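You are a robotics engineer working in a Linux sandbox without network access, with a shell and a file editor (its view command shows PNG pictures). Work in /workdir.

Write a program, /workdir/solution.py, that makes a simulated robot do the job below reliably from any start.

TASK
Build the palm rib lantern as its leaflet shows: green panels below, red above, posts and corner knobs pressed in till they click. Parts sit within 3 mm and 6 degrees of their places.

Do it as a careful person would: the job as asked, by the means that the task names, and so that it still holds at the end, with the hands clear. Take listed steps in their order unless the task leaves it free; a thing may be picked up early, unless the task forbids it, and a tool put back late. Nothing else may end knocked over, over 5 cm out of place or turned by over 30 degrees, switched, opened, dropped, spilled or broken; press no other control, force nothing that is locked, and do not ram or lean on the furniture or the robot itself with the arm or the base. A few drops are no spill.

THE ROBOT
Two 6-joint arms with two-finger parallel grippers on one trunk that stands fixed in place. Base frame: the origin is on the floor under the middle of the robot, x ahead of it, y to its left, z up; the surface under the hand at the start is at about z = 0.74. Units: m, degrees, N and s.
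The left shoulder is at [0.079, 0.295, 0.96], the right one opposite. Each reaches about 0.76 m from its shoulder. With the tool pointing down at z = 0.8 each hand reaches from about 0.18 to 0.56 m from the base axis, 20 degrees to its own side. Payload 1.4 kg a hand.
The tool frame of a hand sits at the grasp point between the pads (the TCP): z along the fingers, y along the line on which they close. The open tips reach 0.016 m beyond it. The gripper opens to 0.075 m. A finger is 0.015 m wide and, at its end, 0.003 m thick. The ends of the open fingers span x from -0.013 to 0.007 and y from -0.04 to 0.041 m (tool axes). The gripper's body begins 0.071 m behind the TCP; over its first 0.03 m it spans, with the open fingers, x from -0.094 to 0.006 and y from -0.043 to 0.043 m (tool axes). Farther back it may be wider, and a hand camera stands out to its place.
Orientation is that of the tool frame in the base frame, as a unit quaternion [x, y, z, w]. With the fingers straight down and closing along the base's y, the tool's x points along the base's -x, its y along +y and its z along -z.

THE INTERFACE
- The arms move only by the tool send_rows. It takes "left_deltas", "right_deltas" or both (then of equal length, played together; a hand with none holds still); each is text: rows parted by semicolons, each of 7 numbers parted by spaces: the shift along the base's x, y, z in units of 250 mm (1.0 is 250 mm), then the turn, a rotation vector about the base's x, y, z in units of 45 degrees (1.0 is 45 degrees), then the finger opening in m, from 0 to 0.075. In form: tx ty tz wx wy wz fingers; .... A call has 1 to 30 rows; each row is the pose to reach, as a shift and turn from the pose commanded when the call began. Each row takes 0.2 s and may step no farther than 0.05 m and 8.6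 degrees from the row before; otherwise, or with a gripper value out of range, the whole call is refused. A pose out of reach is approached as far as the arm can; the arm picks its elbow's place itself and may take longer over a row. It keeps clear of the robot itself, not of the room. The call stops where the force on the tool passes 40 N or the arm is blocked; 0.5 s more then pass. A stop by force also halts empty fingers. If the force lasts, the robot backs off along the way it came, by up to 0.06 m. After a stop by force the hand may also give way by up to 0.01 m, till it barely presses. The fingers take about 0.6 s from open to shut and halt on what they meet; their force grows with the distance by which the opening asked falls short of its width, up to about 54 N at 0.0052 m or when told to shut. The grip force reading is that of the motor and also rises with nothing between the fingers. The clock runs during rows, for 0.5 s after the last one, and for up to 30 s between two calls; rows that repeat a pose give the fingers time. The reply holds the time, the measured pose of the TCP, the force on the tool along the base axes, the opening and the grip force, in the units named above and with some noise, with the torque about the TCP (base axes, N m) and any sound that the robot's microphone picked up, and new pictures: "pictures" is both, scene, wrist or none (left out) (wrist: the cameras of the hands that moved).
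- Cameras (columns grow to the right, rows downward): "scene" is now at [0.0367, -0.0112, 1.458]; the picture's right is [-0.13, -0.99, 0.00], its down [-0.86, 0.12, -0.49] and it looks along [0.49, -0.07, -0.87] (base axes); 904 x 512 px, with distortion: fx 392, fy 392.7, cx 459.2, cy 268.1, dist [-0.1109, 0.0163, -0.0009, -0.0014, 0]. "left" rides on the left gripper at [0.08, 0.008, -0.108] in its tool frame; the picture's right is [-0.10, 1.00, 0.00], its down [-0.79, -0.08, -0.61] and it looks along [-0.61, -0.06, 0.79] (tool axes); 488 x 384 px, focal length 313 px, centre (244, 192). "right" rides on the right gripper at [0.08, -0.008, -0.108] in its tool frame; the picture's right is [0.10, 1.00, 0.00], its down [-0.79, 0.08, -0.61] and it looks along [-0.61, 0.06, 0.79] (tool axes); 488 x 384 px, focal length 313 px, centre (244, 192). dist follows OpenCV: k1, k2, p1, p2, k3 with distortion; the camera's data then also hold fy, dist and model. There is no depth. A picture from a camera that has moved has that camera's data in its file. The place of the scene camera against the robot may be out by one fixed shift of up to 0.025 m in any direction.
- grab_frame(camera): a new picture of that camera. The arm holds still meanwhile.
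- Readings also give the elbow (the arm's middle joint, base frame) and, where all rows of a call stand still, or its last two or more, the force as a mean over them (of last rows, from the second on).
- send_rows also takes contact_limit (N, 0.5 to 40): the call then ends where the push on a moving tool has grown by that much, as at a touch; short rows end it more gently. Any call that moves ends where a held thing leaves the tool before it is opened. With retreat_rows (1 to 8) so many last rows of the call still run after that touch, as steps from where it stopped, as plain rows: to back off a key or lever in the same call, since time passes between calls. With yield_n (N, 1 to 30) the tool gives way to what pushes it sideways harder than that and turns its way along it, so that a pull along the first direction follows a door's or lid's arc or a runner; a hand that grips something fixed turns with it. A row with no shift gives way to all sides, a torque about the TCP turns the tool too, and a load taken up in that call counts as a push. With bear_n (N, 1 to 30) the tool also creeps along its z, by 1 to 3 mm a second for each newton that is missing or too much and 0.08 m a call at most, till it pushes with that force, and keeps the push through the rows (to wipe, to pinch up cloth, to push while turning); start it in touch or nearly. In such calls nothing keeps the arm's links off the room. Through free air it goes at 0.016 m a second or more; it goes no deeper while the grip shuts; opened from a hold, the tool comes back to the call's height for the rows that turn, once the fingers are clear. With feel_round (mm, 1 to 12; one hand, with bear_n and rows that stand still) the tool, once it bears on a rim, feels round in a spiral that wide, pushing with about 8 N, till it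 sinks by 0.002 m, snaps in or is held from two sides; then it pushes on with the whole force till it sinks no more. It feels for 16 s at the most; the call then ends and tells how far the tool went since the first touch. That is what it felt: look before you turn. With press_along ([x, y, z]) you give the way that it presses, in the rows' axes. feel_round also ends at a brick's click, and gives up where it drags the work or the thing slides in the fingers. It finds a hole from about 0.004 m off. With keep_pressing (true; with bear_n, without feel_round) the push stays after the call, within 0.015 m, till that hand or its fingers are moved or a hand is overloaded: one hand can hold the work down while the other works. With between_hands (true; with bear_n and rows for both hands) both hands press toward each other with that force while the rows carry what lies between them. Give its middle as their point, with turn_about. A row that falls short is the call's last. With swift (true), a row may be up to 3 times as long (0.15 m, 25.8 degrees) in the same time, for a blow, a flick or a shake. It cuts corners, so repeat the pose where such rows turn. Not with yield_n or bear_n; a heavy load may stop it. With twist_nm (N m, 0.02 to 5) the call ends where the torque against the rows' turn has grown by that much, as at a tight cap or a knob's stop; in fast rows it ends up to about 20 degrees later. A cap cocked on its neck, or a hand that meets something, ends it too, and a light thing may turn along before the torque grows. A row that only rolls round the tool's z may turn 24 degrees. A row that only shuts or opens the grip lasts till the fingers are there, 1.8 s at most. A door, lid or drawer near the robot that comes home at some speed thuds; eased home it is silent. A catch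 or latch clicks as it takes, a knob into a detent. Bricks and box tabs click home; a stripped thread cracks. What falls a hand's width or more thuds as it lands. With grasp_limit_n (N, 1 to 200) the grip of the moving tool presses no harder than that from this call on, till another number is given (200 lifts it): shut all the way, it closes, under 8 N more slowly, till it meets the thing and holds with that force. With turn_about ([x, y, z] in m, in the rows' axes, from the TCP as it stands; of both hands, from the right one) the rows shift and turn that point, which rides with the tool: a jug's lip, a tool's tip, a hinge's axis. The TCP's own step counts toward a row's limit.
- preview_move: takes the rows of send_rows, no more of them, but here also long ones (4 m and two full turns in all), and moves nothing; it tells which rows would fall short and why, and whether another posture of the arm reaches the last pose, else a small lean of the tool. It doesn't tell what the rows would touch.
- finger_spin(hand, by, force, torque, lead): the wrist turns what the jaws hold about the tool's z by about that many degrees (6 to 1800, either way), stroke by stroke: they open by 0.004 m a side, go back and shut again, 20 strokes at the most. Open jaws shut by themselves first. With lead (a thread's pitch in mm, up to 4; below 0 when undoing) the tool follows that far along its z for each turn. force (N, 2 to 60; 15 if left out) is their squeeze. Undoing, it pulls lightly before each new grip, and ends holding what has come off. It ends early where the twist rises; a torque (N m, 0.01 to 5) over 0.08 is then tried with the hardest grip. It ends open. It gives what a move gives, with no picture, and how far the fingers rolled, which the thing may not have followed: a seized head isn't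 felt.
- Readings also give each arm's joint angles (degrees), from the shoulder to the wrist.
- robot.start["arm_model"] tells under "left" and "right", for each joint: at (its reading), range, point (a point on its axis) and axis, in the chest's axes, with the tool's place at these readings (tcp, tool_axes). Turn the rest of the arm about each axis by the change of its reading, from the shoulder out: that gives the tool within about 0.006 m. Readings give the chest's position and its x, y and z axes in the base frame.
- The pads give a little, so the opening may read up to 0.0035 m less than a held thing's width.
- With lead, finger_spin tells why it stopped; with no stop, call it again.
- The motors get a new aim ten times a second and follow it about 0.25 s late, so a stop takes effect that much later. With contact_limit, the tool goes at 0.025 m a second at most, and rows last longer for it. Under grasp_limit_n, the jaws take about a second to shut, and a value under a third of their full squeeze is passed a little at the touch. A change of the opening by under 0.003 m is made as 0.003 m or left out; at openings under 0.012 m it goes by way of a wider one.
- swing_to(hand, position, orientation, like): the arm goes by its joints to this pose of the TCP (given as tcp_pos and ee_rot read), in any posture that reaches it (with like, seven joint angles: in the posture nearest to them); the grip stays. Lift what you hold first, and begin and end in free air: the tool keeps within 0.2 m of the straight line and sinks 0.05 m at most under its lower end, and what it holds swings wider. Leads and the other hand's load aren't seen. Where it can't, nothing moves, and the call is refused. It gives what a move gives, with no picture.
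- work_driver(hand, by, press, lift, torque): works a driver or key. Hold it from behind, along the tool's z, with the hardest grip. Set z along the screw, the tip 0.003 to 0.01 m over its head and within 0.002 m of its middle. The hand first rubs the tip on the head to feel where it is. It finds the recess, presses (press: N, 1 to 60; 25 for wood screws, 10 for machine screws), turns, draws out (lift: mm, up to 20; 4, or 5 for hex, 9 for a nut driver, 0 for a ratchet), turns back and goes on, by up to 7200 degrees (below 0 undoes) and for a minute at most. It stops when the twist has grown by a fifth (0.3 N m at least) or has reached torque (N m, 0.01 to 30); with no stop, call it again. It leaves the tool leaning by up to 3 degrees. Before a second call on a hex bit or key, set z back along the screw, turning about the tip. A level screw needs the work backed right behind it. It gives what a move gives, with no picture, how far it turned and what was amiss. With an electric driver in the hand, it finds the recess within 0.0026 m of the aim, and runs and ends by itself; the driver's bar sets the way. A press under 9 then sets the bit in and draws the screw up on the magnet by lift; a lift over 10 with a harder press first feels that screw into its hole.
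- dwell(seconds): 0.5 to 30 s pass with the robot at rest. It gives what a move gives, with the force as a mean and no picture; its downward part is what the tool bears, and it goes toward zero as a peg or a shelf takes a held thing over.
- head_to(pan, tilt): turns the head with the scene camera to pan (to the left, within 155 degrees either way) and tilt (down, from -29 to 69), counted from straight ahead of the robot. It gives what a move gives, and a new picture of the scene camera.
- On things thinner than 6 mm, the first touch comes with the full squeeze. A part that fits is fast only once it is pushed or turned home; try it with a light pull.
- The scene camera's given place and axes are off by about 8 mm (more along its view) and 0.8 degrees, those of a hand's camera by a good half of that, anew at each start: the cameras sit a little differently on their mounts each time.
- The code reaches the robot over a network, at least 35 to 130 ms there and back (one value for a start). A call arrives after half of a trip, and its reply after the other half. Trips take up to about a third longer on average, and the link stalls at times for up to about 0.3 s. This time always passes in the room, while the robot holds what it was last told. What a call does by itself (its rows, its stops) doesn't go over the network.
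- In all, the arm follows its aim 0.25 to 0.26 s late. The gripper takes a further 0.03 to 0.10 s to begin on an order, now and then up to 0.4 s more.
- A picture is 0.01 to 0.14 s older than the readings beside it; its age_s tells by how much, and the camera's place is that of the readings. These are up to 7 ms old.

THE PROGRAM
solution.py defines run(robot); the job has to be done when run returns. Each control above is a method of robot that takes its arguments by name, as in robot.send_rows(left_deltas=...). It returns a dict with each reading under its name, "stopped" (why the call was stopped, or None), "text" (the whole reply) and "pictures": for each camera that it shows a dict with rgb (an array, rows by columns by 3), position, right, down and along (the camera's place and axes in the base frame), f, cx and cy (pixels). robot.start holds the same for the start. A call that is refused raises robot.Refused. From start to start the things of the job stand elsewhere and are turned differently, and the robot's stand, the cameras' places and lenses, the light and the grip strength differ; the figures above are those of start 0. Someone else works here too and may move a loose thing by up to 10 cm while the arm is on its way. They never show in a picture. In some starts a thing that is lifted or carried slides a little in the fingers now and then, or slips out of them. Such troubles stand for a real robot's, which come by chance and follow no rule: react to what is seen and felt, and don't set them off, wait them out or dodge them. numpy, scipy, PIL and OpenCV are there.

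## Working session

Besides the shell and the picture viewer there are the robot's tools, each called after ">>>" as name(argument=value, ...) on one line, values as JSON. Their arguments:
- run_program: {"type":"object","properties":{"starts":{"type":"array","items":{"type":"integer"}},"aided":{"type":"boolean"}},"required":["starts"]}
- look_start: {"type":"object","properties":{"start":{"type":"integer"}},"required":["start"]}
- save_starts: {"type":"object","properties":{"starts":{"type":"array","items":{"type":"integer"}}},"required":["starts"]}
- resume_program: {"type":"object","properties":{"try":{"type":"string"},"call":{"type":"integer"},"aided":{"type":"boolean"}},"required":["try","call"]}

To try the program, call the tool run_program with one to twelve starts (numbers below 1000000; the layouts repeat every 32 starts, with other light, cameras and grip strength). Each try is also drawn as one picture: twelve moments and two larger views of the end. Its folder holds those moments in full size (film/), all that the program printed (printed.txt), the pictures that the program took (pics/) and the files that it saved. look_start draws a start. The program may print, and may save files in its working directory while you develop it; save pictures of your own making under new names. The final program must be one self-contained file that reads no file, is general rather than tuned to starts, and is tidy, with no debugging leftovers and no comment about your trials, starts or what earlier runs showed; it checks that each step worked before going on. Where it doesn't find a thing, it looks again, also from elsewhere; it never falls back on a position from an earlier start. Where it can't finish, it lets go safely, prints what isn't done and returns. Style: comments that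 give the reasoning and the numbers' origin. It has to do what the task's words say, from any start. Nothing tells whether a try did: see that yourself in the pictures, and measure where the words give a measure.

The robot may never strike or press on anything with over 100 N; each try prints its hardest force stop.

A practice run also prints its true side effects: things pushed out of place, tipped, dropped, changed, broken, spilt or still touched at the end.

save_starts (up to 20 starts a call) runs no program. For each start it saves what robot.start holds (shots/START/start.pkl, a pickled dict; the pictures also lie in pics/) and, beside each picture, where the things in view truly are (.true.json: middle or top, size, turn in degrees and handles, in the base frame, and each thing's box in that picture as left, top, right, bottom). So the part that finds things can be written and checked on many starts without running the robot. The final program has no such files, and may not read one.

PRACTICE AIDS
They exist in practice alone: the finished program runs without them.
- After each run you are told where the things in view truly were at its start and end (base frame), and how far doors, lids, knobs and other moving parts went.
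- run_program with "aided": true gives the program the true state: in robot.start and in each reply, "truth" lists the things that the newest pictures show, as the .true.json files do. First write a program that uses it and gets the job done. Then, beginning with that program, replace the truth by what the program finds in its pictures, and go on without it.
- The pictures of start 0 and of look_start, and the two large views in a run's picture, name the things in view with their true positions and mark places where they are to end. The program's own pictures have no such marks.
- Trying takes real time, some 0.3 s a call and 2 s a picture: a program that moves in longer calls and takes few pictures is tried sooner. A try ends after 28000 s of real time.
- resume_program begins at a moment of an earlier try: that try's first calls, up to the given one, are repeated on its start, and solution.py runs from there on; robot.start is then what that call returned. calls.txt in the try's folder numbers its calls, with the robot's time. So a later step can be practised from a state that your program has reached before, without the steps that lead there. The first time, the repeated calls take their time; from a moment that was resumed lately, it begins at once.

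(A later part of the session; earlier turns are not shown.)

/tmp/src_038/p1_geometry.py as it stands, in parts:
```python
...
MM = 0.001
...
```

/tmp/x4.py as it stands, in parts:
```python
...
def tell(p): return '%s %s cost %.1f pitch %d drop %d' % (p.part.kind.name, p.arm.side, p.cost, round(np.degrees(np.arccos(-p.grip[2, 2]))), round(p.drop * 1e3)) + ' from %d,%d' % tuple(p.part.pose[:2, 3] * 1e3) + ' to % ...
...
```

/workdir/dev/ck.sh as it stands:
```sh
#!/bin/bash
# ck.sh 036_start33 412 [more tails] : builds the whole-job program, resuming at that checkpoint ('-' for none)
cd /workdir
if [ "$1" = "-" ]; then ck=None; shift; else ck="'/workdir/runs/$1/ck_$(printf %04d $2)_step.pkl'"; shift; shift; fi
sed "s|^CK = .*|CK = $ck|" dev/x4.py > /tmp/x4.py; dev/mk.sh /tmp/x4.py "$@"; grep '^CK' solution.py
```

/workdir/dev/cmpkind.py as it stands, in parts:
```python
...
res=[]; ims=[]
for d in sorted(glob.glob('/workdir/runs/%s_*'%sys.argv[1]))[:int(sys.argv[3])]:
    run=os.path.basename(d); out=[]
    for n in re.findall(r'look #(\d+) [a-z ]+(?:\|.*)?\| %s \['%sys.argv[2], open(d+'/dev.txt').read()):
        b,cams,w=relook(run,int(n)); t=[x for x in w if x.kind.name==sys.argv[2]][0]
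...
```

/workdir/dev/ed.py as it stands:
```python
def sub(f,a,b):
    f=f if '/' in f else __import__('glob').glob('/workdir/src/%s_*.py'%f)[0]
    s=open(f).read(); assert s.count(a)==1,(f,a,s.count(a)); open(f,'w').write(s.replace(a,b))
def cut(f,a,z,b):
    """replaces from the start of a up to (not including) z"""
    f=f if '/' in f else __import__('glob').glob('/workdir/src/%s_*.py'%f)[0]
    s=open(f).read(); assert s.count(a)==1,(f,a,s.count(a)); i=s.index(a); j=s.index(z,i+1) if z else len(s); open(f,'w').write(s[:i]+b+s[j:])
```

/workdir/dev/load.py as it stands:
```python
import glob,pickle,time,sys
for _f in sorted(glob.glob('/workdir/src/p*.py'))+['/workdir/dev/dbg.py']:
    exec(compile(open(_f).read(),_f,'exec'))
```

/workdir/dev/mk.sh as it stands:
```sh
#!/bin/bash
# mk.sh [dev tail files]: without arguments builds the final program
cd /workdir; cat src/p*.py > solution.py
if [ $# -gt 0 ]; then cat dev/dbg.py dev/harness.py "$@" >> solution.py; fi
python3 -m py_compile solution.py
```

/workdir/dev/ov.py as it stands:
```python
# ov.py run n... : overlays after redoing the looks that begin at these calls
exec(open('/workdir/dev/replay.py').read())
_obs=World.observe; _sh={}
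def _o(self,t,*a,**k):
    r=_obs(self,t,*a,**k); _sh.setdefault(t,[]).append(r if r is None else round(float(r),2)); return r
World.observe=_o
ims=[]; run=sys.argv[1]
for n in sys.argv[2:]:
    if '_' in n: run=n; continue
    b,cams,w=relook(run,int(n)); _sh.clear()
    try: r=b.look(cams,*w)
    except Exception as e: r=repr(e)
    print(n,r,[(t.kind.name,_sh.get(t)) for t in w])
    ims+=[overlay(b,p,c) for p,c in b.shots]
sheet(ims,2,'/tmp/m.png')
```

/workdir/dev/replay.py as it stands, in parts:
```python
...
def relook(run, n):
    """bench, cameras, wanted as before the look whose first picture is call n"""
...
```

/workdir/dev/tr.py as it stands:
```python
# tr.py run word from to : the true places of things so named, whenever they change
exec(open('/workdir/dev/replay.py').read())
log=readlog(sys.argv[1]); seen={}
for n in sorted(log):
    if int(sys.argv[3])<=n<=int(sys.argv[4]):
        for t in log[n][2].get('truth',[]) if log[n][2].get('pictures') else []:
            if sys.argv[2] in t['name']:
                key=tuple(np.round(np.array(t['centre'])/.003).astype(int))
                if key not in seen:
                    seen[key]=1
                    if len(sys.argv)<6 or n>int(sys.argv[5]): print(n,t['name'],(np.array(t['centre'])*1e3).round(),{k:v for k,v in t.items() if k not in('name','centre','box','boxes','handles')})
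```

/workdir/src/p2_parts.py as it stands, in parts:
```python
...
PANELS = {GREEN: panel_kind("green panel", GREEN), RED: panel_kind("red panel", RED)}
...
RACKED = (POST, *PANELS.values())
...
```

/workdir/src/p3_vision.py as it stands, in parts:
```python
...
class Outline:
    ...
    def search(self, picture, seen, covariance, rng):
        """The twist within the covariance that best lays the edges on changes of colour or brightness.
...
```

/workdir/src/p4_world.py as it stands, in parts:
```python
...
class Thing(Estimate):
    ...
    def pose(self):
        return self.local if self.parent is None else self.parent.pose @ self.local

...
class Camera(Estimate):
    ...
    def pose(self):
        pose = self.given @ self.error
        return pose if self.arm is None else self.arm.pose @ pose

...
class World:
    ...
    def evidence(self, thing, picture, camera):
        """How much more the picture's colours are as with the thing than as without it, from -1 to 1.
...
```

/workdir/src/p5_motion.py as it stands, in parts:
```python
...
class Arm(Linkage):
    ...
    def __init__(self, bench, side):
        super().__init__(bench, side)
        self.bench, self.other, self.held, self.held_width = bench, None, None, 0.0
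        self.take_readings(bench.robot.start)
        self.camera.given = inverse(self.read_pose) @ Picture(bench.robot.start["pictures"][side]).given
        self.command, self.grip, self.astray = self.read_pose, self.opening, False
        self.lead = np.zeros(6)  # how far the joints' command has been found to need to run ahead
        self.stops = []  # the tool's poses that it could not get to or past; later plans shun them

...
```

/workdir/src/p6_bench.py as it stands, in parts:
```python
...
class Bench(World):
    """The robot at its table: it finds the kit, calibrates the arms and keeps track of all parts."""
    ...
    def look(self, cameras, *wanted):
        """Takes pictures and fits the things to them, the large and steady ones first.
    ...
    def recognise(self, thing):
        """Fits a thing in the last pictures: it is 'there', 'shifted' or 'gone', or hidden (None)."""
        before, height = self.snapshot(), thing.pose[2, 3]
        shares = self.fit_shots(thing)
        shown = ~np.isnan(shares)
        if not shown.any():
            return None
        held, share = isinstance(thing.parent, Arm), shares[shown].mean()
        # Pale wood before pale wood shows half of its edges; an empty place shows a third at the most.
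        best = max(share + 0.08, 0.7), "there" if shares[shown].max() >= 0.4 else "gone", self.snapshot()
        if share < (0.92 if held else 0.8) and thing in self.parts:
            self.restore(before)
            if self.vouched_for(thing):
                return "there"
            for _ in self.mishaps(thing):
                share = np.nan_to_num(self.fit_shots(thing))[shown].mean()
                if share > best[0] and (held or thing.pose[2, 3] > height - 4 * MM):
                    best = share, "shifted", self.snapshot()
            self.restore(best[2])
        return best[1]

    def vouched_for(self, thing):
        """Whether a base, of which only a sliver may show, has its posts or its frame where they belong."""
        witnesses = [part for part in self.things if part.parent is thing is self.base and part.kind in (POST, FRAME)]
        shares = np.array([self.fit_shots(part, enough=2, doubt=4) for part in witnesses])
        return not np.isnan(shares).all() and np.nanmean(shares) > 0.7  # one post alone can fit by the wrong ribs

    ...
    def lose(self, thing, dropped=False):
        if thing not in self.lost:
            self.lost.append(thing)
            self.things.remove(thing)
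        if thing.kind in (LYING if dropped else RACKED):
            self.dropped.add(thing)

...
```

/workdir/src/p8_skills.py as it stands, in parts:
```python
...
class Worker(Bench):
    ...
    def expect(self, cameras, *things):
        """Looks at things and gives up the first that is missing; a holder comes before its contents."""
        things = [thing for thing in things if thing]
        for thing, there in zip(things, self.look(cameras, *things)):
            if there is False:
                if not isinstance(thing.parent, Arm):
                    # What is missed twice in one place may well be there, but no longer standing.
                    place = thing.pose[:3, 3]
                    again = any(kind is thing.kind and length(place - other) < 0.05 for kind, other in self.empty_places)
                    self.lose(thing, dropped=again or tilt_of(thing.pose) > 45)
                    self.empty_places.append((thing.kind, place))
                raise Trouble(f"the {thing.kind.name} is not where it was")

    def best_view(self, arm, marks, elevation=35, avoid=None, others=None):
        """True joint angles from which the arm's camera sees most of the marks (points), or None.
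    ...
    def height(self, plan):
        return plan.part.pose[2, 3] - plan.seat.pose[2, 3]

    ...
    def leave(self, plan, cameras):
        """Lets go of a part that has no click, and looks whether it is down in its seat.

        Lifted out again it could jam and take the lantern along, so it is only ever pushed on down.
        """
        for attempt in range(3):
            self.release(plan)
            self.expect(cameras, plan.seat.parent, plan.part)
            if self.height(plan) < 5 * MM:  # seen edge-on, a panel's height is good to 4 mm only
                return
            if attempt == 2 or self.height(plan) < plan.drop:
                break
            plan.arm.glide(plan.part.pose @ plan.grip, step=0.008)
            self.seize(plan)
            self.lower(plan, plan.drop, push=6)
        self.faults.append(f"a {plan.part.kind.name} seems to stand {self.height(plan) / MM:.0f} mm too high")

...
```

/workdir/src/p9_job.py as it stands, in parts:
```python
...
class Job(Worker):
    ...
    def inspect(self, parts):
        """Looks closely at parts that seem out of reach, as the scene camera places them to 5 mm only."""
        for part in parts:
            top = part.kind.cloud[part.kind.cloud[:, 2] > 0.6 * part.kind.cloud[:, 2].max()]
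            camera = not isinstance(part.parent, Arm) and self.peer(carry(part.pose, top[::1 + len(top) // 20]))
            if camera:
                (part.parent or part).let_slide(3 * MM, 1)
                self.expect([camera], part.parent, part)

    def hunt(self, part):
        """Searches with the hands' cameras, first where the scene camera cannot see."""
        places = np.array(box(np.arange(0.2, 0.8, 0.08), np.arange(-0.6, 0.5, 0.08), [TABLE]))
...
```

View /tmp/m.png

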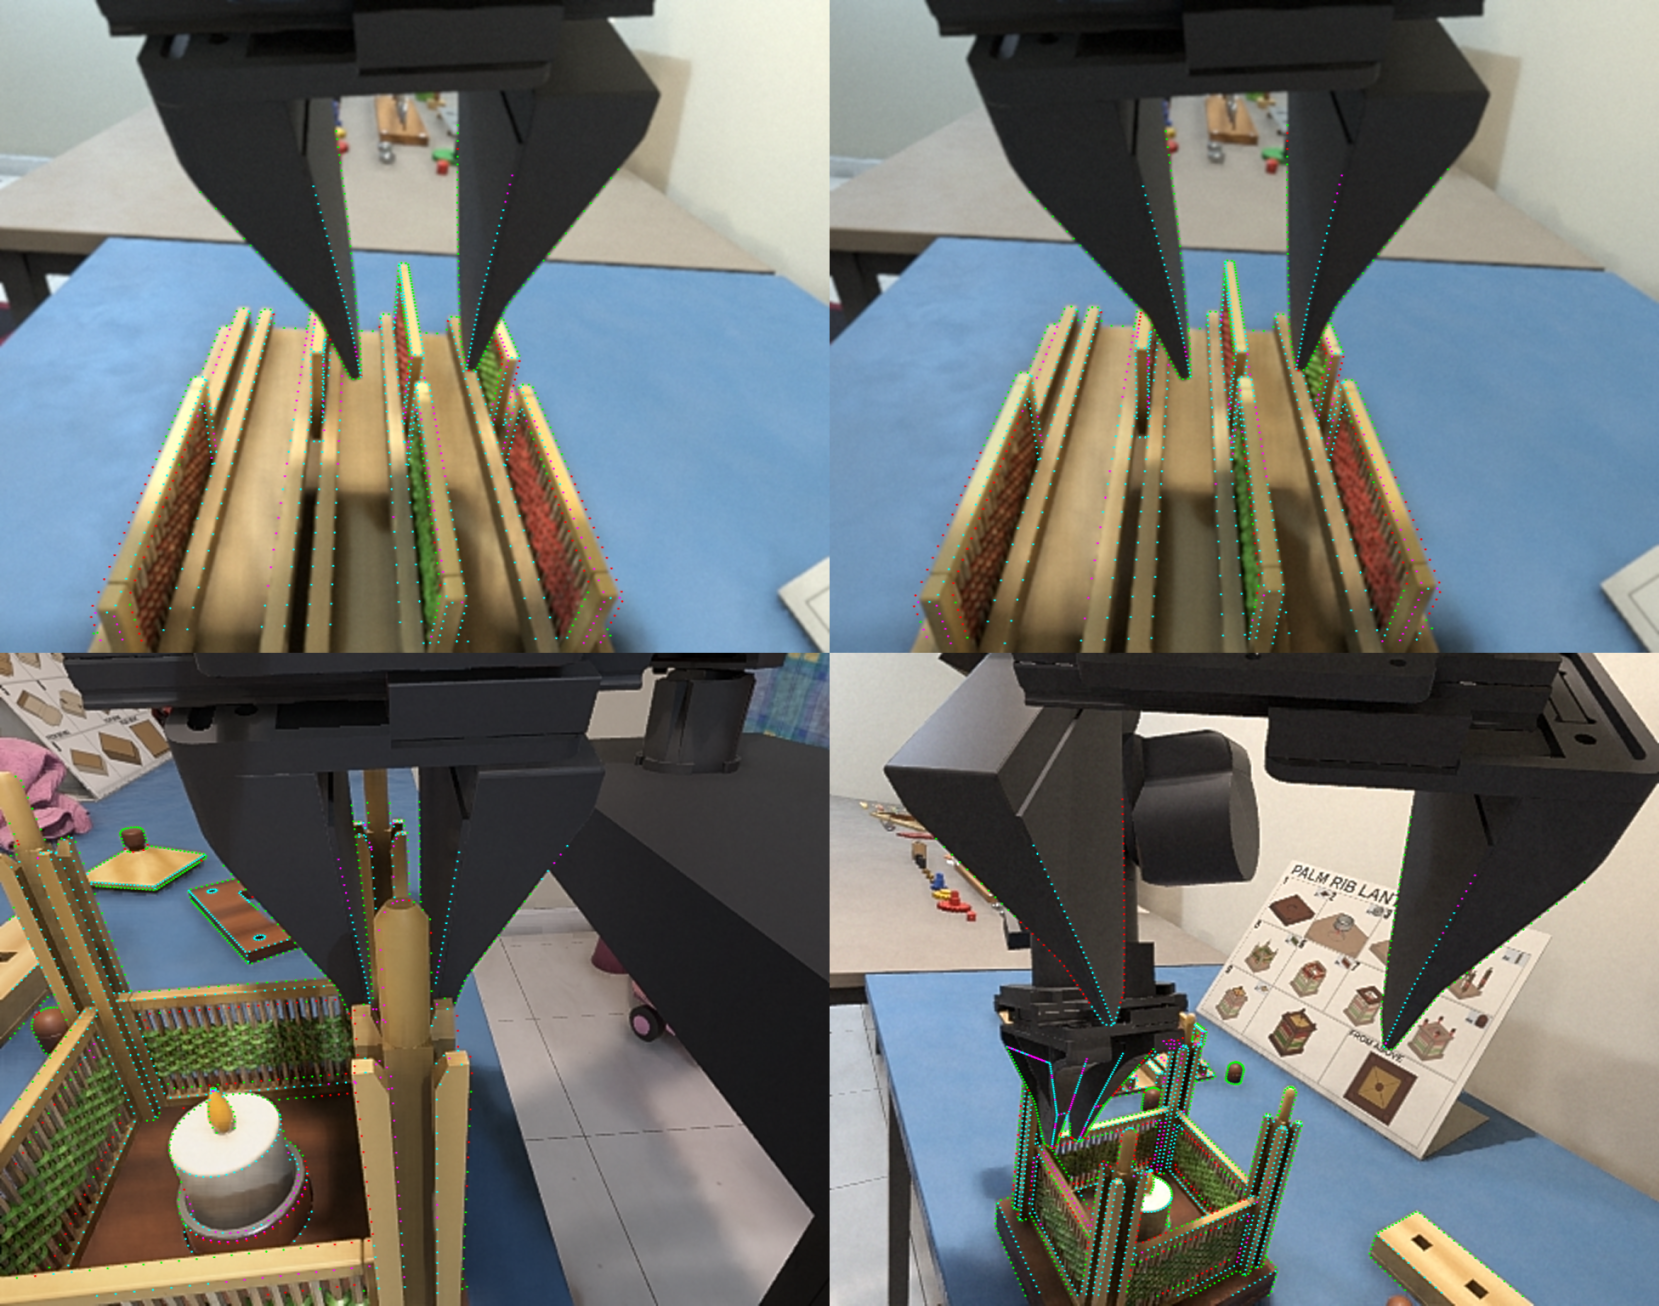

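```bash
cd /workdir; export OMP_NUM_THREADS=1 OPENBLAS_NUM_THREADS=1; python3 dev/tr.py 039_start68 'red woven' 0 470 | cut -c1-60; grep -E '^== .*panel' runs/039_start68/dev.txt | cut -c1-140; grep -A3 -E '^== .*panel' runs/039_start68/dev.txt | grep look | cut -c1-110 | head -30
```

```text
3 red woven panel [485. 469. 776.] {'size': [0.106, 0.006, 0
3 red woven panel [435. 341. 776.] {'size': [0.106, 0.006, 0
3 red woven panel [535. 469. 776.] {'size': [0.106, 0.006, 0
3 red woven panel [585. 341. 776.] {'size': [0.106, 0.006, 0
== #349 t=983 real=1047 wait=922 cpu=55 green panel left cost 2.4 pitch 25 drop 8 from 436,465 to 413,-11
== #390 t=1110 real=1173 wait=1042 cpu=61 green panel left cost 3.2 pitch 25 drop 8 from 485,336 to 355,-69
== #427 t=1233 real=1303 wait=1166 cpu=67 green panel left cost 2.8 pitch 20 drop 8 from 534,335 to 354,46
== #433 t=1244 real=1312 wait=1175 cpu=68 green panel left cost 2.8 pitch 20 drop 8 from 534,335 to 354,46
== #468 t=1353 real=1429 wait=1286 cpu=73 green panel left cost 2.8 pitch 25 drop 8 from 586,463 to 297,-11
== #508 t=1486 real=1560 wait=1414 cpu=76 red panel left cost 1.9 pitch 30 drop 0 from 435,337 to 413,-11
== #545 t=1608 real=1694 wait=1541 cpu=83 red panel left cost 0.8 pitch 20 drop 0 from 486,465 to 355,46
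== #582 t=1727 real=1827 wait=1668 cpu=89 red panel left cost 2.0 pitch 30 drop 0 from 536,464 to 355,-69
== #619 t=1847 real=1983 wait=1818 cpu=94 red panel left cost 2.9 pitch 20 drop 0 from 585,336 to 297,-11
  look #351 left | green panel [0.95] [-0.8  0.2  0.2 -0.3 -0.  -0.4]
  look #353 left | green panel [0.86] [ 0.   0.2  0.3  0.1 -0.  -0.1]
  look #355 left | green panel [0.86] [-0.2 -0.4  0.1  0.  -0.  -0.1]
  look #392 left | green panel [0.88] [-0.2  0.7  0.1  0.1 -0.1 -0.1]
  look #394 left | green panel [0.88] [ 0.2 -0.4  0.7 -0.3 -0.1 -0.2]
  look #396 left | green panel [0.78, 0.79] [-0.2 -0.3  0.1  0.   0.  -0.1]
  look #429 left | green panel [0.38, 0.35, 0.34, 0.3] False
  look #435 left | green panel [0.55, 0.39] [ 1.   0.2  0.5 -0.1 -0.1 -0. ]
  look #437 left | green panel [0.54, 0.53] [ 0.2  0.1  0.   0.  -0.  -0.1]
  look #439 left | green panel [0.6, 0.56] [ 0.3  0.1  0.1  0.3 -0.1 -0.1]
  look #470 left | green panel [0.67, 0.74] [ 0.4 -0.5  0.1 -0.5 -0.1 -0. ]
  look #472 left | green panel [0.86] [ 0.4  0.3  0.  -0.1  0.   0. ]
  look #474 left | green panel [0.82] [-0.2  0.4 -0.1  0.1 -0.  -0.1]
  look #510 left | red panel [0.92] [-0.1  1.1 -0.4  0.1 -0.  -0.2]
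  look #512 left | red panel [0.83] [ 0.1  0.1  0.1  0.3 -0.1 -0. ]
  look #514 left | red panel [0.86] [-0.2  0.2 -0.1  0.1 -0.1  0. ]
  look #547 left | red panel [0.99] [ 0.4  0.2 -0.8 -0.1 -0.1 -0.1]
  look #549 left | red panel [0.99] [ 0.6  0.6 -0.1  0.  -0.  -0.1]
  look #551 left | red panel [0.82] [ 0.   0.1 -0.1  0.1  0.  -0. ]
  look #584 left | red panel [0.93] [ 0.1  0.6 -0.4  0.1 -0.  -0.3]
  look #586 left | red panel [0.93] [ 0.5  0.2 -0.2 -0.2 -0.1 -0. ]
  look #588 left | red panel [0.91] [-0.5  0.1  0.1  0.   0.  -0.2]
  look #621 left | red panel [0.68, 0.77, 0.54, 0.57] [ 0.5 -0.1 -0.1  0.  -0.1 -0.1]
  look #625 left | red panel [0.85] [ 0.1  0.1  0.1 -0.  -0.1 -0.1]
  look #627 left | red panel [0.7, 0.54] [-0.1  0.4 -0.1 -0.1 -0.  -0.1]
```

```bash
cd /workdir; export OMP_NUM_THREADS=1 OPENBLAS_NUM_THREADS=1; cat > /tmp/e.py <<'E'
exec(open('/workdir/dev/ed.py').read())
sub('p6','''                if share > best[0] and (held or thing.pose[2, 3] > height - 4 * MM):
''','''                if share > best[0] and (held or thing.pose[2, 3] > height - 4 * MM) and self.plain_to_see(thing):
''')
sub('p6','''    def vouched_for(self, thing):''','''    def plain_to_see(self, thing):
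        """Whether a loose part shows its colour in the last pictures; a sliver of edges fits almost anywhere."""
        loose = thing.parent is None and thing is not self.base
        return not loose or max(self.evidence(thing, *shot) or 0 for shot in self.shots) > 0.3

    def vouched_for(self, thing):''')
sub('p9','''                self.expect([camera], part.parent, part)
''','''                self.expect([camera], part.parent, part)
                if not self.plain_to_see(part):
                    self.lose(part)
''')
sub('p8','''            if self.height(plan) < 5 * MM:  # seen edge-on, a panel's height is good to 4 mm only
''','''            # The edges of a panel's rails, 7 mm apart, can be taken for each other; the frame will tell.
            if self.height(plan) < (8 if plan.part.kind in PANELS.values() else 5) * MM:
''')
sub('p8','''                    self.empty_places.append((thing.kind, place))
''','''                    self.empty_places.append((thing.kind, place))
                    if thing.kind in RACKED:  # more likely seen badly than gone
                        cameras[0].arm.stops.append(cameras[0].arm.pose)
''')
sub('p5',"# the tool's poses that it could not get to or past; later plans shun them","# poses of the tool that have led to trouble; later plans shun them")
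E
python3 /tmp/e.py; python3 dev/ov.py 039_start79 666; cat > dev/shifts.py <<'E'
# replays all looks that ended in a shift or a loss of a loose thing, with its evidence
exec(open('/workdir/dev/replay.py').read())
import re
_p=Bench.plain_to_see
def spy(self,t):
    if t.parent is None: E.append([None if e is None else round(float(e),2) for e in (self.evidence(t,*s) for s in self.shots)])
    return _p(self,t)
Bench.plain_to_see=spy
for d in sorted(sum([glob.glob('/workdir/runs/%s_*'%a) for a in sys.argv[1:]],[])):
    L=open(d+'/dev.txt').read().split('\n')
    for i,l in enumerate(L):
        if re.search('has been moved|is not where',l):
            m=re.search(r'look #(\d+)',L[i-1])
            if not m: continue
            E=[]
            try:
                b,cams,w=relook(os.path.basename(d),int(m[1])); r=b.look(cams,*w); print(os.path.basename(d),m[1],l[9:],r,E)
            except Exception as e: print(d,m[1],l,'ERR',repr(e)[:60])
E
python3 dev/shifts.py 039 036 035 034 2>&1 | cut -c1-150
```

```text
666 [False] [('knob', [0.0, 1.0, 0.0, 1.0])]
036_start16 41 the candle has been moved. [True] [[0.83], [0.83]]
036_start33 427 the green panel is not where it was. [False] []
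036_start33 481 the green panel is not where it was. [False] []
036_start33 514 the green panel is not where it was. [False] []
039_start66 61 the base is not where it was. [False] []
039_start68 429 the green panel is not where it was. [False] []
039_start68 663 the top frame has been moved. [True] [[1.0], [1.0]]
039_start72 135 the candle is not where it was. [False] []
039_start79 666 the knob has been moved. [False] [[0.98], [None]]
```

```bash
cd /workdir; dev/ck.sh -; cat > dev/sum.sh <<'E'
#!/bin/bash
cd /workdir; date; for d in runs/$1_*; do echo "== $d: $(grep -cE PECK $d/dev.txt) pecks"; grep -E 'Trouble|stopped|hangs|lost:|GAVE|Not done|built|robot.s body|STEP' $d/dev.txt | cut -c1-170 | uniq -c | head -${2:-14}; done
E
chmod +x dev/sum.sh
```

```text
CK = None
```

>>> run_program(starts=[65,71,73,74,76,78,80,83,84,85,86,87], aided=true)

```text
start 65: the program ran to its end; ended at 2370 s after 778 calls; force stops 0; side effects: none; picture: runs/040_start65/film.png
truly, at the start (base frame, m): lantern base middle [0.471, -0.003, 0.752], turned 2.0 degrees; candle cup middle [0.6, -0.004, 0.751], turned -91.0 degrees; battery candle middle [0.6, 0.168, 0.771], turned -26.0 degrees; green woven panel middle [0.385, 0.369, 0.776], turned -90.0 degrees; green woven panel middle [0.435, 0.241, 0.776], turned -90.0 degrees; green woven panel middle [0.535, 0.369, 0.776], turned -90.0 degrees; green woven panel middle [0.485, 0.241, 0.776], turned -90.0 degrees; red woven panel middle [0.435, 0.369, 0.776], turned -90.0 degrees; red woven panel middle [0.385, 0.241, 0.776], turned -90.0 degrees; red woven panel middle [0.485, 0.369, 0.776], turned -90.0 degrees; red woven panel middle [0.535, 0.241, 0.776], turned -90.0 degrees; top frame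 middle [0.397, -0.416, 0.745], turned -146.0 degrees; lantern roof middle [0.312, -0.077, 0.765], turned -34.0 degrees; grooved post middle [0.55, -0.135, 0.829], turned -90.0 degrees; corner knob middle [0.328, 0.027, 0.752], turned -73.0 degrees; grooved post middle [0.55, -0.185, 0.829], turned -90.0 degrees
truly, at the end (base frame, m): lantern base middle [0.347, -0.004, 0.752], turned 0.0 degrees; green woven panel middle [0.405, -0.004, 0.794], turned -90.0 degrees; green woven panel middle [0.288, -0.004, 0.794], turned 90.0 degrees; green woven panel middle [0.347, -0.063, 0.794], turned 0.0 degrees; red woven panel middle [0.347, -0.062, 0.854], turned 180.0 degrees; red woven panel middle [0.405, -0.005, 0.854], turned -90.0 degrees; red woven panel middle [0.348, 0.054, 0.854], turned 180.0 degrees; red woven panel middle [0.289, -0.004, 0.854], turned -90.0 degrees; top frame middle [0.347, -0.004, 0.891], turned 0.0 degrees; lantern roof middle [0.348, -0.004, 0.913], turned -90.0 degrees; grooved post middle [0.404, -0.063, 0.829], turned -90.0 degrees; corner knob middle [0.404, -0.063, 0.908], turned -42.0 degrees; grooved post middle [0.405, 0.053, 0.829], turned -90.0 degrees; corner knob middle [0.288, -0.062, 0.908], turned -72.0 degrees; grooved post middle [0.288, -0.062, 0.829], turned -90.0 degrees; corner knob middle [0.289, 0.054, 0.908], turned 65.0 degrees

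start 71: the program ran to its end; ended at 2237 s after 734 calls; force stops 0; side effects: none; picture: runs/040_start71/film.png
truly, at the start (base frame, m): lantern base middle [0.383, -0.038, 0.752], turned -92.0 degrees; candle cup middle [0.262, 0.158, 0.751], turned 30.0 degrees; battery candle middle [0.307, -0.155, 0.771], turned -33.0 degrees; green woven panel middle [0.335, 0.269, 0.776], turned -90.0 degrees; green woven panel middle [0.385, 0.141, 0.776], turned -90.0 degrees; green woven panel middle [0.485, 0.269, 0.776], turned -90.0 degrees; green woven panel middle [0.435, 0.141, 0.776], turned -90.0 degrees; red woven panel middle [0.385, 0.269, 0.776], turned -90.0 degrees; red woven panel middle [0.335, 0.141, 0.776], turned -90.0 degrees; red woven panel middle [0.435, 0.269, 0.776], turned -90.0 degrees; red woven panel middle [0.485, 0.141, 0.776], turned -90.0 degrees; top frame middle [0.36, -0.468, 0.745], turned -81.0 degrees; lantern roof middle [0.381, -0.288, 0.765], turned -22.0 degrees; grooved post middle [0.5, -0.235, 0.829], turned -90.0 degrees; corner knob middle [0.528, 0.098, 0.752], turned -138.0 degrees; grooved post middle [0.5, -0.285, 0.829], turned -90.0 degrees
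truly, at the end (base frame, m): lantern base middle [0.357, -0.021, 0.752], turned -87.0 degrees; battery candle middle [0.357, -0.021, 0.791], turned -17.0 degrees; green woven panel middle [0.354, 0.038, 0.794], turned 3.0 degrees; green woven panel middle [0.36, -0.079, 0.794], turned -176.0 degrees; green woven panel middle [0.299, -0.024, 0.794], turned -87.0 degrees; green woven panel middle [0.414, -0.017, 0.794], turned -86.0 degrees; red woven panel middle [0.353, 0.038, 0.854], turned 3.0 degrees; red woven panel middle [0.415, -0.017, 0.854], turned -87.0 degrees; red woven panel middle [0.299, -0.023, 0.854], turned -87.0 degrees; red woven panel middle [0.36, -0.078, 0.854], turned -176.0 degrees; top frame middle [0.356, -0.02, 0.891], turned 3.0 degrees; lantern roof middle [0.356, -0.021, 0.913], turned 3.0 degrees; grooved post middle [0.418, -0.075, 0.829], turned -86.0 degrees; corner knob middle [0.295, 0.034, 0.908], turned 177.0 degrees; grooved post middle [0.411, 0.041, 0.829], turned -86.0 degrees; corner knob middle [0.418, -0.075, 0.908], turned 125.0 degrees

start 73: the program ran to its end; ended at 2374 s after 793 calls; force stops 0; side effects: none; picture: runs/040_start73/film.png
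truly, at the start (base frame, m): lantern base middle [0.521, 0.059, 0.752], turned 29.0 degrees; candle cup middle [0.323, 0.332, 0.751], turned 117.0 degrees; battery candle middle [0.326, 0.206, 0.771], turned 137.0 degrees; green woven panel middle [0.385, 0.369, 0.776], turned -90.0 degrees; green woven panel middle [0.435, 0.241, 0.776], turned -90.0 degrees; green woven panel middle [0.535, 0.369, 0.776], turned -90.0 degrees; green woven panel middle [0.485, 0.241, 0.776], turned -90.0 degrees; red woven panel middle [0.435, 0.369, 0.776], turned -90.0 degrees; red woven panel middle [0.385, 0.241, 0.776], turned -90.0 degrees; red woven panel middle [0.485, 0.369, 0.776], turned -90.0 degrees; red woven panel middle [0.535, 0.241, 0.776], turned -90.0 degrees; top frame middle [0.439, -0.288, 0.745], turned -82.0 degrees; lantern roof middle [0.33, -0.043, 0.765], turned 64.0 degrees; grooved post middle [0.55, -0.135, 0.829], turned -90.0 degrees; corner knob middle [0.357, 0.124, 0.752], turned -119.0 degrees; grooved post middle [0.55, -0.185, 0.829], turned -90.0 degrees
truly, at the end (base frame, m): lantern base middle [0.35, 0.019, 0.752], turned 1.0 degrees; green woven panel middle [0.349, 0.077, 0.794], turned -179.0 degrees; green woven panel middle [0.292, 0.018, 0.794], turned 91.0 degrees; red woven panel middle [0.35, 0.077, 0.854], turned -179.0 degrees; red woven panel middle [0.292, 0.018, 0.854], turned -89.0 degrees; top frame middle [0.35, 0.019, 0.891], turned 1.0 degrees; lantern roof middle [0.351, 0.02, 0.913], turned 91.0 degrees; corner knob middle [0.41, -0.037, 0.908], turned -131.0 degrees; grooved post middle [0.407, 0.079, 0.829], turned 1.0 degrees; corner knob middle [0.294, -0.04, 0.908], turned -27.0 degrees; grooved post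 middle [0.294, -0.04, 0.829], turned 1.0 degrees; corner knob middle [0.407, 0.079, 0.908], turned 132.0 degrees; grooved post middle [0.291, 0.076, 0.829], turned 1.0 degrees; corner knob middle [0.291, 0.076, 0.908], turned 33.0 degrees

start 74: the program ran to its end; ended at 888 s after 319 calls; force stops 0; side effects: none; picture: runs/040_start74/film.png
truly, at the start (base frame, m): lantern base middle [0.492, 0.179, 0.752], turned 179.0 degrees; candle cup middle [0.269, 0.41, 0.751], turned 180.0 degrees; battery candle middle [0.247, 0.249, 0.771], turned 157.0 degrees; green woven panel middle [0.335, 0.469, 0.776], turned -90.0 degrees; green woven panel middle [0.385, 0.341, 0.776], turned -90.0 degrees; green woven panel middle [0.485, 0.469, 0.776], turned -90.0 degrees; green woven panel middle [0.435, 0.341, 0.776], turned -90.0 degrees; red woven panel middle [0.385, 0.469, 0.776], turned -90.0 degrees; red woven panel middle [0.335, 0.341, 0.776], turned -90.0 degrees; red woven panel middle [0.435, 0.469, 0.776], turned -90.0 degrees; red woven panel middle [0.485, 0.341, 0.776], turned -90.0 degrees; top frame middle [0.328, -0.228, 0.745], turned 171.0 degrees; lantern roof middle [0.4, 0.014, 0.765], turned -116.0 degrees; grooved post middle [0.5, -0.035, 0.829], turned -90.0 degrees; corner knob middle [0.339, 0.169, 0.752], turned 153.0 degrees; grooved post middle [0.5, -0.085, 0.829], turned -90.0 degrees
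truly, at the end (base frame, m): lantern base middle [0.349, 0.038, 0.752], turned -180.0 degrees; candle cup middle [0.364, 0.34, 0.77], turned 153.0 degrees; battery candle middle [0.247, 0.249, 0.771], turned 157.0 degrees; green woven panel middle [0.335, 0.469, 0.776], turned -90.0 degrees; green woven panel middle [0.387, 0.341, 0.776], turned -90.0 degrees; green woven panel middle [0.485, 0.469, 0.776], turned -90.0 degrees; green woven panel middle [0.435, 0.341, 0.776], turned -90.0 degrees; red woven panel middle [0.385, 0.469, 0.776], turned -90.0 degrees; red woven panel middle [0.332, 0.341, 0.776], turned -90.0 degrees; red woven panel middle [0.435, 0.469, 0.776], turned -90.0 degrees; red woven panel middle [0.485, 0.341, 0.776], turned -90.0 degrees; top frame middle [0.328, -0.228, 0.745], turned 171.0 degrees; lantern roof middle [0.39, -0.477, 0.765], turned 153.0 degrees; grooved post middle [0.5, -0.035, 0.829], turned -90.0 degrees; corner knob middle [0.313, 0.182, 0.752], turned 153.0 degrees; grooved post middle [0.5, -0.085, 0.829], turned -90.0 degrees

start 76: the program ran to its end; ended at 2400 s after 811 calls; force stops 0; side effects: none; picture: runs/040_start76/film.png
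truly, at the start (base frame, m): lantern base middle [0.387, -0.045, 0.752], turned -79.0 degrees; candle cup middle [0.559, 0.056, 0.751], turned 132.0 degrees; battery candle middle [0.217, -0.043, 0.771], turned -162.0 degrees; green woven panel middle [0.335, 0.269, 0.776], turned -90.0 degrees; green woven panel middle [0.385, 0.141, 0.776], turned -90.0 degrees; green woven panel middle [0.485, 0.269, 0.776], turned -90.0 degrees; green woven panel middle [0.435, 0.141, 0.776], turned -90.0 degrees; red woven panel middle [0.385, 0.269, 0.776], turned -90.0 degrees; red woven panel middle [0.335, 0.141, 0.776], turned -90.0 degrees; red woven panel middle [0.435, 0.269, 0.776], turned -90.0 degrees; red woven panel middle [0.485, 0.141, 0.776], turned -90.0 degrees; top frame middle [0.306, -0.501, 0.745], turned -25.0 degrees; lantern roof middle [0.297, -0.326, 0.765], turned -4.0 degrees; grooved post middle [0.5, -0.235, 0.829], turned -90.0 degrees; corner knob middle [0.441, -0.178, 0.752], turned 58.0 degrees; grooved post middle [0.5, -0.285, 0.829], turned -90.0 degrees
truly, at the end (base frame, m): lantern base middle [0.353, -0.041, 0.752], turned -89.0 degrees; battery candle middle [0.354, -0.041, 0.791], turned -179.0 degrees; green woven panel middle [0.352, 0.018, 0.794], turned 1.0 degrees; green woven panel middle [0.355, -0.099, 0.794], turned -179.0 degrees; green woven panel middle [0.295, -0.042, 0.794], turned -89.0 degrees; red woven panel middle [0.352, 0.018, 0.854], turned 1.0 degrees; red woven panel middle [0.296, -0.042, 0.854], turned -88.0 degrees; red woven panel middle [0.355, -0.098, 0.854], turned 1.0 degrees; top frame middle [0.353, -0.041, 0.891], turned 91.0 degrees; lantern roof middle [0.353, -0.04, 0.913], turned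 1.0 degrees; corner knob middle [0.413, -0.097, 0.908], turned 72.0 degrees; grooved post middle [0.41, 0.019, 0.829], turned -89.0 degrees; corner knob middle [0.41, 0.019, 0.908], turned 172.0 degrees; grooved post middle [0.297, -0.1, 0.829], turned -89.0 degrees; corner knob middle [0.297, -0.1, 0.908], turned -111.0 degrees; grooved post middle [0.294, 0.016, 0.829], turned 1.0 degrees

start 78: the program ran to its end; ended at 2380 s after 796 calls; force stops 0; side effects: none; picture: runs/040_start78/film.png
truly, at the start (base frame, m): lantern base middle [0.406, 0.066, 0.752], turned -177.0 degrees; candle cup middle [0.192, 0.076, 0.751], turned 100.0 degrees; battery candle middle [0.206, 0.368, 0.771], turned -179.0 degrees; green woven panel middle [0.285, 0.369, 0.776], turned -90.0 degrees; green woven panel middle [0.335, 0.241, 0.776], turned -90.0 degrees; green woven panel middle [0.435, 0.369, 0.776], turned -90.0 degrees; green woven panel middle [0.385, 0.241, 0.776], turned -90.0 degrees; red woven panel middle [0.335, 0.369, 0.776], turned -90.0 degrees; red woven panel middle [0.285, 0.241, 0.776], turned -90.0 degrees; red woven panel middle [0.385, 0.369, 0.776], turned -90.0 degrees; red woven panel middle [0.435, 0.241, 0.776], turned -90.0 degrees; top frame middle [0.315, -0.411, 0.745], turned 156.0 degrees; lantern roof middle [0.243, -0.106, 0.765], turned -165.0 degrees; grooved post middle [0.45, -0.135, 0.829], turned -90.0 degrees; corner knob middle [0.587, -0.362, 0.752], turned -56.0 degrees; grooved post middle [0.45, -0.185, 0.829], turned -90.0 degrees
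truly, at the end (base frame, m): lantern base middle [0.326, 0.044, 0.752], turned -180.0 degrees; green woven panel middle [0.268, 0.043, 0.794], turned 90.0 degrees; red woven panel middle [0.268, 0.044, 0.854], turned -89.0 degrees; top frame middle [0.325, 0.043, 0.891], turned -90.0 degrees; lantern roof middle [0.326, 0.044, 0.913], turned -90.0 degrees; corner knob middle [0.383, 0.102, 0.908], turned -14.0 degrees; corner knob middle [0.267, 0.101, 0.908], turned -23.0 degrees; grooved post middle [0.268, -0.015, 0.829], turned 0.0 degrees; corner knob middle [0.384, -0.014, 0.908], turned -155.0 degrees; grooved post middle [0.267, 0.101, 0.829], turned 0.0 degrees; corner knob middle [0.268, -0.015, 0.908], turned -56.0 degrees

start 80: the program ran to its end; ended at 2560 s after 852 calls; force stops 0; side effects: none; picture: runs/040_start80/film.png
truly, at the start (base frame, m): lantern base middle [0.517, 0.083, 0.752], turned -94.0 degrees; candle cup middle [0.701, 0.265, 0.751], turned 138.0 degrees; battery candle middle [0.318, -0.005, 0.771], turned -86.0 degrees; green woven panel middle [0.435, 0.419, 0.776], turned -90.0 degrees; green woven panel middle [0.485, 0.291, 0.776], turned -90.0 degrees; green woven panel middle [0.585, 0.419, 0.776], turned -90.0 degrees; green woven panel middle [0.535, 0.291, 0.776], turned -90.0 degrees; red woven panel middle [0.485, 0.419, 0.776], turned -90.0 degrees; red woven panel middle [0.435, 0.291, 0.776], turned -90.0 degrees; red woven panel middle [0.535, 0.419, 0.776], turned -90.0 degrees; red woven panel middle [0.585, 0.291, 0.776], turned -90.0 degrees; top frame middle [0.466, -0.244, 0.745], turned -149.0 degrees; lantern roof middle [0.348, 0.205, 0.765], turned -14.0 degrees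; grooved post middle [0.6, -0.085, 0.829], turned -90.0 degrees; corner knob middle [0.382, 0.091, 0.752], turned -101.0 degrees; grooved post middle [0.6, -0.135, 0.829], turned -90.0 degrees
truly, at the end (base frame, m): lantern base middle [0.363, 0.004, 0.752], turned -90.0 degrees; green woven panel middle [0.305, 0.003, 0.794], turned 91.0 degrees; red woven panel middle [0.305, 0.003, 0.854], turned -89.0 degrees; top frame middle [0.363, 0.004, 0.891], turned -90.0 degrees; lantern roof middle [0.364, 0.005, 0.913], turned 0.0 degrees; grooved post middle [0.304, 0.062, 0.829], turned -89.0 degrees; corner knob middle [0.42, 0.063, 0.908], turned -99.0 degrees; corner knob middle [0.305, -0.054, 0.908], turned 20.0 degrees; grooved post middle [0.305, -0.054, 0.829], turned -89.0 degrees; corner knob middle [0.421, -0.053, 0.908], turned -98.0 degrees; corner knob middle [0.304, 0.062, 0.908], turned 0.0 degrees

start 83: the program ran to its end; ended at 2264 s after 779 calls; force stops 0; side effects: none; picture: runs/040_start83/film.png
truly, at the start (base frame, m): lantern base middle [0.364, 0.168, 0.752], turned -60.0 degrees; candle cup middle [0.284, 0.366, 0.751], turned -38.0 degrees; battery candle middle [0.525, 0.143, 0.771], turned -77.0 degrees; green woven panel middle [0.335, 0.469, 0.776], turned -90.0 degrees; green woven panel middle [0.385, 0.341, 0.776], turned -90.0 degrees; green woven panel middle [0.485, 0.469, 0.776], turned -90.0 degrees; green woven panel middle [0.435, 0.341, 0.776], turned -90.0 degrees; red woven panel middle [0.385, 0.469, 0.776], turned -90.0 degrees; red woven panel middle [0.335, 0.341, 0.776], turned -90.0 degrees; red woven panel middle [0.435, 0.469, 0.776], turned -90.0 degrees; red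 woven panel middle [0.485, 0.341, 0.776], turned -90.0 degrees; top frame middle [0.316, -0.243, 0.745], turned 87.0 degrees; lantern roof middle [0.366, -0.024, 0.765], turned -137.0 degrees; grooved post middle [0.5, -0.035, 0.829], turned -90.0 degrees; corner knob middle [0.579, 0.138, 0.752], turned 101.0 degrees; grooved post middle [0.5, -0.085, 0.829], turned -90.0 degrees
truly, at the end (base frame, m): lantern base middle [0.345, 0.007, 0.752], turned -89.0 degrees; battery candle middle [0.345, 0.007, 0.791], turned -106.0 degrees; green woven panel middle [0.402, 0.008, 0.794], turned 91.0 degrees; green woven panel middle [0.347, -0.051, 0.794], turned -179.0 degrees; green woven panel middle [0.287, 0.005, 0.794], turned 91.0 degrees; green woven panel middle [0.343, 0.065, 0.794], turned -178.0 degrees; red woven panel middle [0.346, -0.051, 0.854], turned -179.0 degrees; red woven panel middle [0.403, 0.008, 0.854], turned 92.0 degrees; red woven panel middle [0.287, 0.005, 0.854], turned 92.0 degrees; red woven panel middle [0.344, 0.065, 0.854], turned -178.0 degrees; top frame middle [0.344, 0.007, 0.891], turned -179.0 degrees; lantern roof middle [0.344, 0.007, 0.913], turned -88.0 degrees; grooved post middle [0.404, -0.049, 0.829], turned -88.0 degrees; corner knob middle [0.288, -0.052, 0.908], turned 57.0 degrees; grooved post middle [0.401, 0.067, 0.829], turned 1.0 degrees; corner knob middle [0.401, 0.067, 0.908], turned -129.0 degrees

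start 84: the program ran to its end; ended at 2333 s after 780 calls; force stops 0; side effects: none; picture: runs/040_start84/film.png
truly, at the start (base frame, m): lantern base middle [0.486, -0.067, 0.752], turned -97.0 degrees; candle cup middle [0.274, 0.136, 0.751], turned -144.0 degrees; battery candle middle [0.333, -0.021, 0.771], turned -81.0 degrees; green woven panel middle [0.335, 0.269, 0.776], turned -90.0 degrees; green woven panel middle [0.385, 0.141, 0.776], turned -90.0 degrees; green woven panel middle [0.485, 0.269, 0.776], turned -90.0 degrees; green woven panel middle [0.435, 0.141, 0.776], turned -90.0 degrees; red woven panel middle [0.385, 0.269, 0.776], turned -90.0 degrees; red woven panel middle [0.335, 0.141, 0.776], turned -90.0 degrees; red woven panel middle [0.435, 0.269, 0.776], turned -90.0 degrees; red woven panel middle [0.485, 0.141, 0.776], turned -90.0 degrees; top frame middle [0.343, -0.456, 0.745], turned -92.0 degrees; lantern roof middle [0.327, -0.179, 0.765], turned 86.0 degrees; grooved post middle [0.5, -0.235, 0.829], turned -90.0 degrees; corner knob middle [0.409, 0.051, 0.752], turned -156.0 degrees; grooved post middle [0.5, -0.285, 0.829], turned -90.0 degrees
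truly, at the end (base frame, m): lantern base middle [0.358, -0.03, 0.752], turned -90.0 degrees; battery candle middle [0.36, -0.029, 0.791], turned -81.0 degrees; green woven panel middle [0.358, -0.088, 0.794], turned 0.0 degrees; green woven panel middle [0.3, -0.03, 0.794], turned -90.0 degrees; red woven panel middle [0.359, -0.088, 0.854], turned 0.0 degrees; red woven panel middle [0.3, -0.03, 0.854], turned -90.0 degrees; red woven panel middle [0.358, 0.028, 0.854], turned 0.0 degrees; top frame middle [0.358, -0.03, 0.891], turned 0.0 degrees; lantern roof middle [0.357, -0.03, 0.913], turned 90.0 degrees; grooved post middle [0.416, 0.028, 0.829], turned -90.0 degrees; corner knob middle [0.3, 0.028, 0.908], turned -125.0 degrees; grooved post middle [0.416, -0.088, 0.829], turned -90.0 degrees; corner knob middle [0.416, 0.028, 0.908], turned -151.0 degrees; grooved post middle [0.3, 0.028, 0.829], turned 0.0 degrees; corner knob middle [0.3, -0.088, 0.908], turned 48.0 degrees; grooved post middle [0.3, -0.088, 0.829], turned -90.0 degrees

start 85: the program ran to its end; ended at 2333 s after 776 calls; force stops 0; side effects: none; picture: runs/040_start85/film.png
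truly, at the start (base frame, m): lantern base middle [0.514, 0.13, 0.752], turned 173.0 degrees; candle cup middle [0.302, 0.122, 0.751], turned -133.0 degrees; battery candle middle [0.239, 0.273, 0.771], turned -12.0 degrees; green woven panel middle [0.335, 0.469, 0.776], turned -90.0 degrees; green woven panel middle [0.385, 0.341, 0.776], turned -90.0 degrees; green woven panel middle [0.485, 0.469, 0.776], turned -90.0 degrees; green woven panel middle [0.435, 0.341, 0.776], turned -90.0 degrees; red woven panel middle [0.385, 0.469, 0.776], turned -90.0 degrees; red woven panel middle [0.335, 0.341, 0.776], turned -90.0 degrees; red woven panel middle [0.435, 0.469, 0.776], turned -90.0 degrees; red woven panel middle [0.485, 0.341, 0.776], turned -90.0 degrees; top frame middle [0.291, -0.172, 0.745], turned -117.0 degrees; lantern roof middle [0.284, 0.01, 0.765], turned 168.0 degrees; grooved post middle [0.5, -0.035, 0.829], turned -90.0 degrees; corner knob middle [0.442, -0.066, 0.752], turned -31.0 degrees; grooved post middle [0.5, -0.085, 0.829], turned -90.0 degrees
truly, at the end (base frame, m): lantern base middle [0.324, 0.052, 0.752], turned -178.0 degrees; battery candle middle [0.324, 0.053, 0.791], turned 4.0 degrees; green woven panel middle [0.383, 0.054, 0.794], turned 92.0 degrees; green woven panel middle [0.327, -0.006, 0.794], turned -178.0 degrees; green woven panel middle [0.266, 0.05, 0.794], turned 92.0 degrees; green woven panel middle [0.322, 0.11, 0.794], turned -179.0 degrees; red woven panel middle [0.326, -0.006, 0.854], turned -178.0 degrees; red woven panel middle [0.382, 0.054, 0.854], turned 92.0 degrees; red woven panel middle [0.323, 0.11, 0.854], turned -178.0 degrees; red woven panel middle [0.267, 0.05, 0.854], turned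 92.0 degrees; top frame middle [0.324, 0.051, 0.891], turned -88.0 degrees; lantern roof middle [0.324, 0.052, 0.913], turned -178.0 degrees; grooved post middle [0.38, 0.112, 0.829], turned -88.0 degrees; corner knob middle [0.268, -0.008, 0.908], turned 15.0 degrees; grooved post middle [0.268, -0.008, 0.829], turned 2.0 degrees; corner knob middle [0.384, -0.004, 0.908], turned 121.0 degrees

start 86: the program ran to its end; ended at 2315 s after 788 calls; force stops 0; side effects: none; picture: runs/040_start86/film.png
truly, at the start (base frame, m): lantern base middle [0.501, 0.0, 0.752], turned 94.0 degrees; candle cup middle [0.238, 0.27, 0.751], turned 20.0 degrees; battery candle middle [0.231, 0.179, 0.771], turned 153.0 degrees; green woven panel middle [0.335, 0.319, 0.776], turned -90.0 degrees; green woven panel middle [0.385, 0.191, 0.776], turned -90.0 degrees; green woven panel middle [0.485, 0.319, 0.776], turned -90.0 degrees; green woven panel middle [0.435, 0.191, 0.776], turned -90.0 degrees; red woven panel middle [0.385, 0.319, 0.776], turned -90.0 degrees; red woven panel middle [0.335, 0.191, 0.776], turned -90.0 degrees; red woven panel middle [0.435, 0.319, 0.776], turned -90.0 degrees; red woven panel middle [0.485, 0.191, 0.776], turned -90.0 degrees; top frame middle [0.386, -0.301, 0.745], turned 174.0 degrees; lantern roof middle [0.28, 0.068, 0.765], turned 180.0 degrees; grooved post middle [0.5, -0.185, 0.829], turned -90.0 degrees; corner knob middle [0.358, 0.083, 0.752], turned -100.0 degrees; corner knob middle [0.358, -0.177, 0.752], turned -132.0 degrees
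truly, at the end (base frame, m): lantern base middle [0.351, -0.001, 0.752], turned 92.0 degrees; battery candle middle [0.351, 0.0, 0.791], turned 155.0 degrees; green woven panel middle [0.35, 0.057, 0.794], turned -179.0 degrees; green woven panel middle [0.409, 0.001, 0.794], turned -88.0 degrees; green woven panel middle [0.293, -0.003, 0.794], turned 92.0 degrees; green woven panel middle [0.353, -0.059, 0.794], turned 2.0 degrees; red woven panel middle [0.35, 0.058, 0.854], turned -178.0 degrees; red woven panel middle [0.41, 0.001, 0.854], turned -89.0 degrees; red woven panel middle [0.293, -0.003, 0.854], turned 92.0 degrees; red woven panel middle [0.353, -0.058, 0.854], turned 2.0 degrees; top frame middle [0.351, 0.0, 0.891], turned -88.0 degrees; lantern roof middle [0.351, 0.0, 0.913], turned 92.0 degrees; grooved post middle [0.411, -0.057, 0.829], turned -89.0 degrees; corner knob middle [0.292, 0.056, 0.908], turned -113.0 degrees; grooved post middle [0.408, 0.059, 0.829], turned -89.0 degrees; corner knob middle [0.408, 0.059, 0.908], turned -115.0 degrees

start 87: the program ran to its end; ended at 2258 s after 775 calls; force stops 0; side effects: none; picture: runs/040_start87/film.png
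truly, at the start (base frame, m): lantern base middle [0.495, 0.017, 0.752], turned -20.0 degrees; candle cup middle [0.274, 0.035, 0.751], turned 33.0 degrees; battery candle middle [0.375, -0.183, 0.771], turned -65.0 degrees; green woven panel middle [0.335, 0.319, 0.776], turned -90.0 degrees; green woven panel middle [0.385, 0.191, 0.776], turned -90.0 degrees; green woven panel middle [0.485, 0.319, 0.776], turned -90.0 degrees; green woven panel middle [0.435, 0.191, 0.776], turned -90.0 degrees; red woven panel middle [0.385, 0.319, 0.776], turned -90.0 degrees; red woven panel middle [0.335, 0.191, 0.776], turned -90.0 degrees; red woven panel middle [0.435, 0.319, 0.776], turned -90.0 degrees; red woven panel middle [0.485, 0.191, 0.776], turned -90.0 degrees; top frame middle [0.3, -0.413, 0.745], turned -170.0 degrees; lantern roof middle [0.26, -0.184, 0.765], turned -176.0 degrees; grooved post middle [0.5, -0.185, 0.829], turned -90.0 degrees; corner knob middle [0.443, -0.123, 0.752], turned -103.0 degrees; grooved post middle [0.5, -0.235, 0.829], turned -90.0 degrees
truly, at the end (base frame, m): lantern base middle [0.332, 0.006, 0.752], turned 2.0 degrees; green woven panel middle [0.33, 0.063, 0.794], turned -179.0 degrees; green woven panel middle [0.274, 0.004, 0.794], turned 92.0 degrees; red woven panel middle [0.331, 0.064, 0.854], turned -178.0 degrees; red woven panel middle [0.275, 0.004, 0.854], turned 92.0 degrees; top frame middle [0.332, 0.005, 0.891], turned -88.0 degrees; lantern roof middle [0.331, 0.005, 0.913], turned -178.0 degrees; corner knob middle [0.392, -0.051, 0.908], turned -101.0 degrees; grooved post middle [0.389, 0.065, 0.829], turned 2.0 degrees; corner knob middle [0.273, 0.062, 0.908], turned -39.0 degrees; grooved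 post middle [0.276, -0.054, 0.829], turned 2.0 degrees; corner knob middle [0.389, 0.065, 0.908], turned 142.0 degrees; grooved post middle [0.273, 0.062, 0.829], turned 2.0 degrees; corner knob middle [0.276, -0.054, 0.908], turned 129.0 degrees
```

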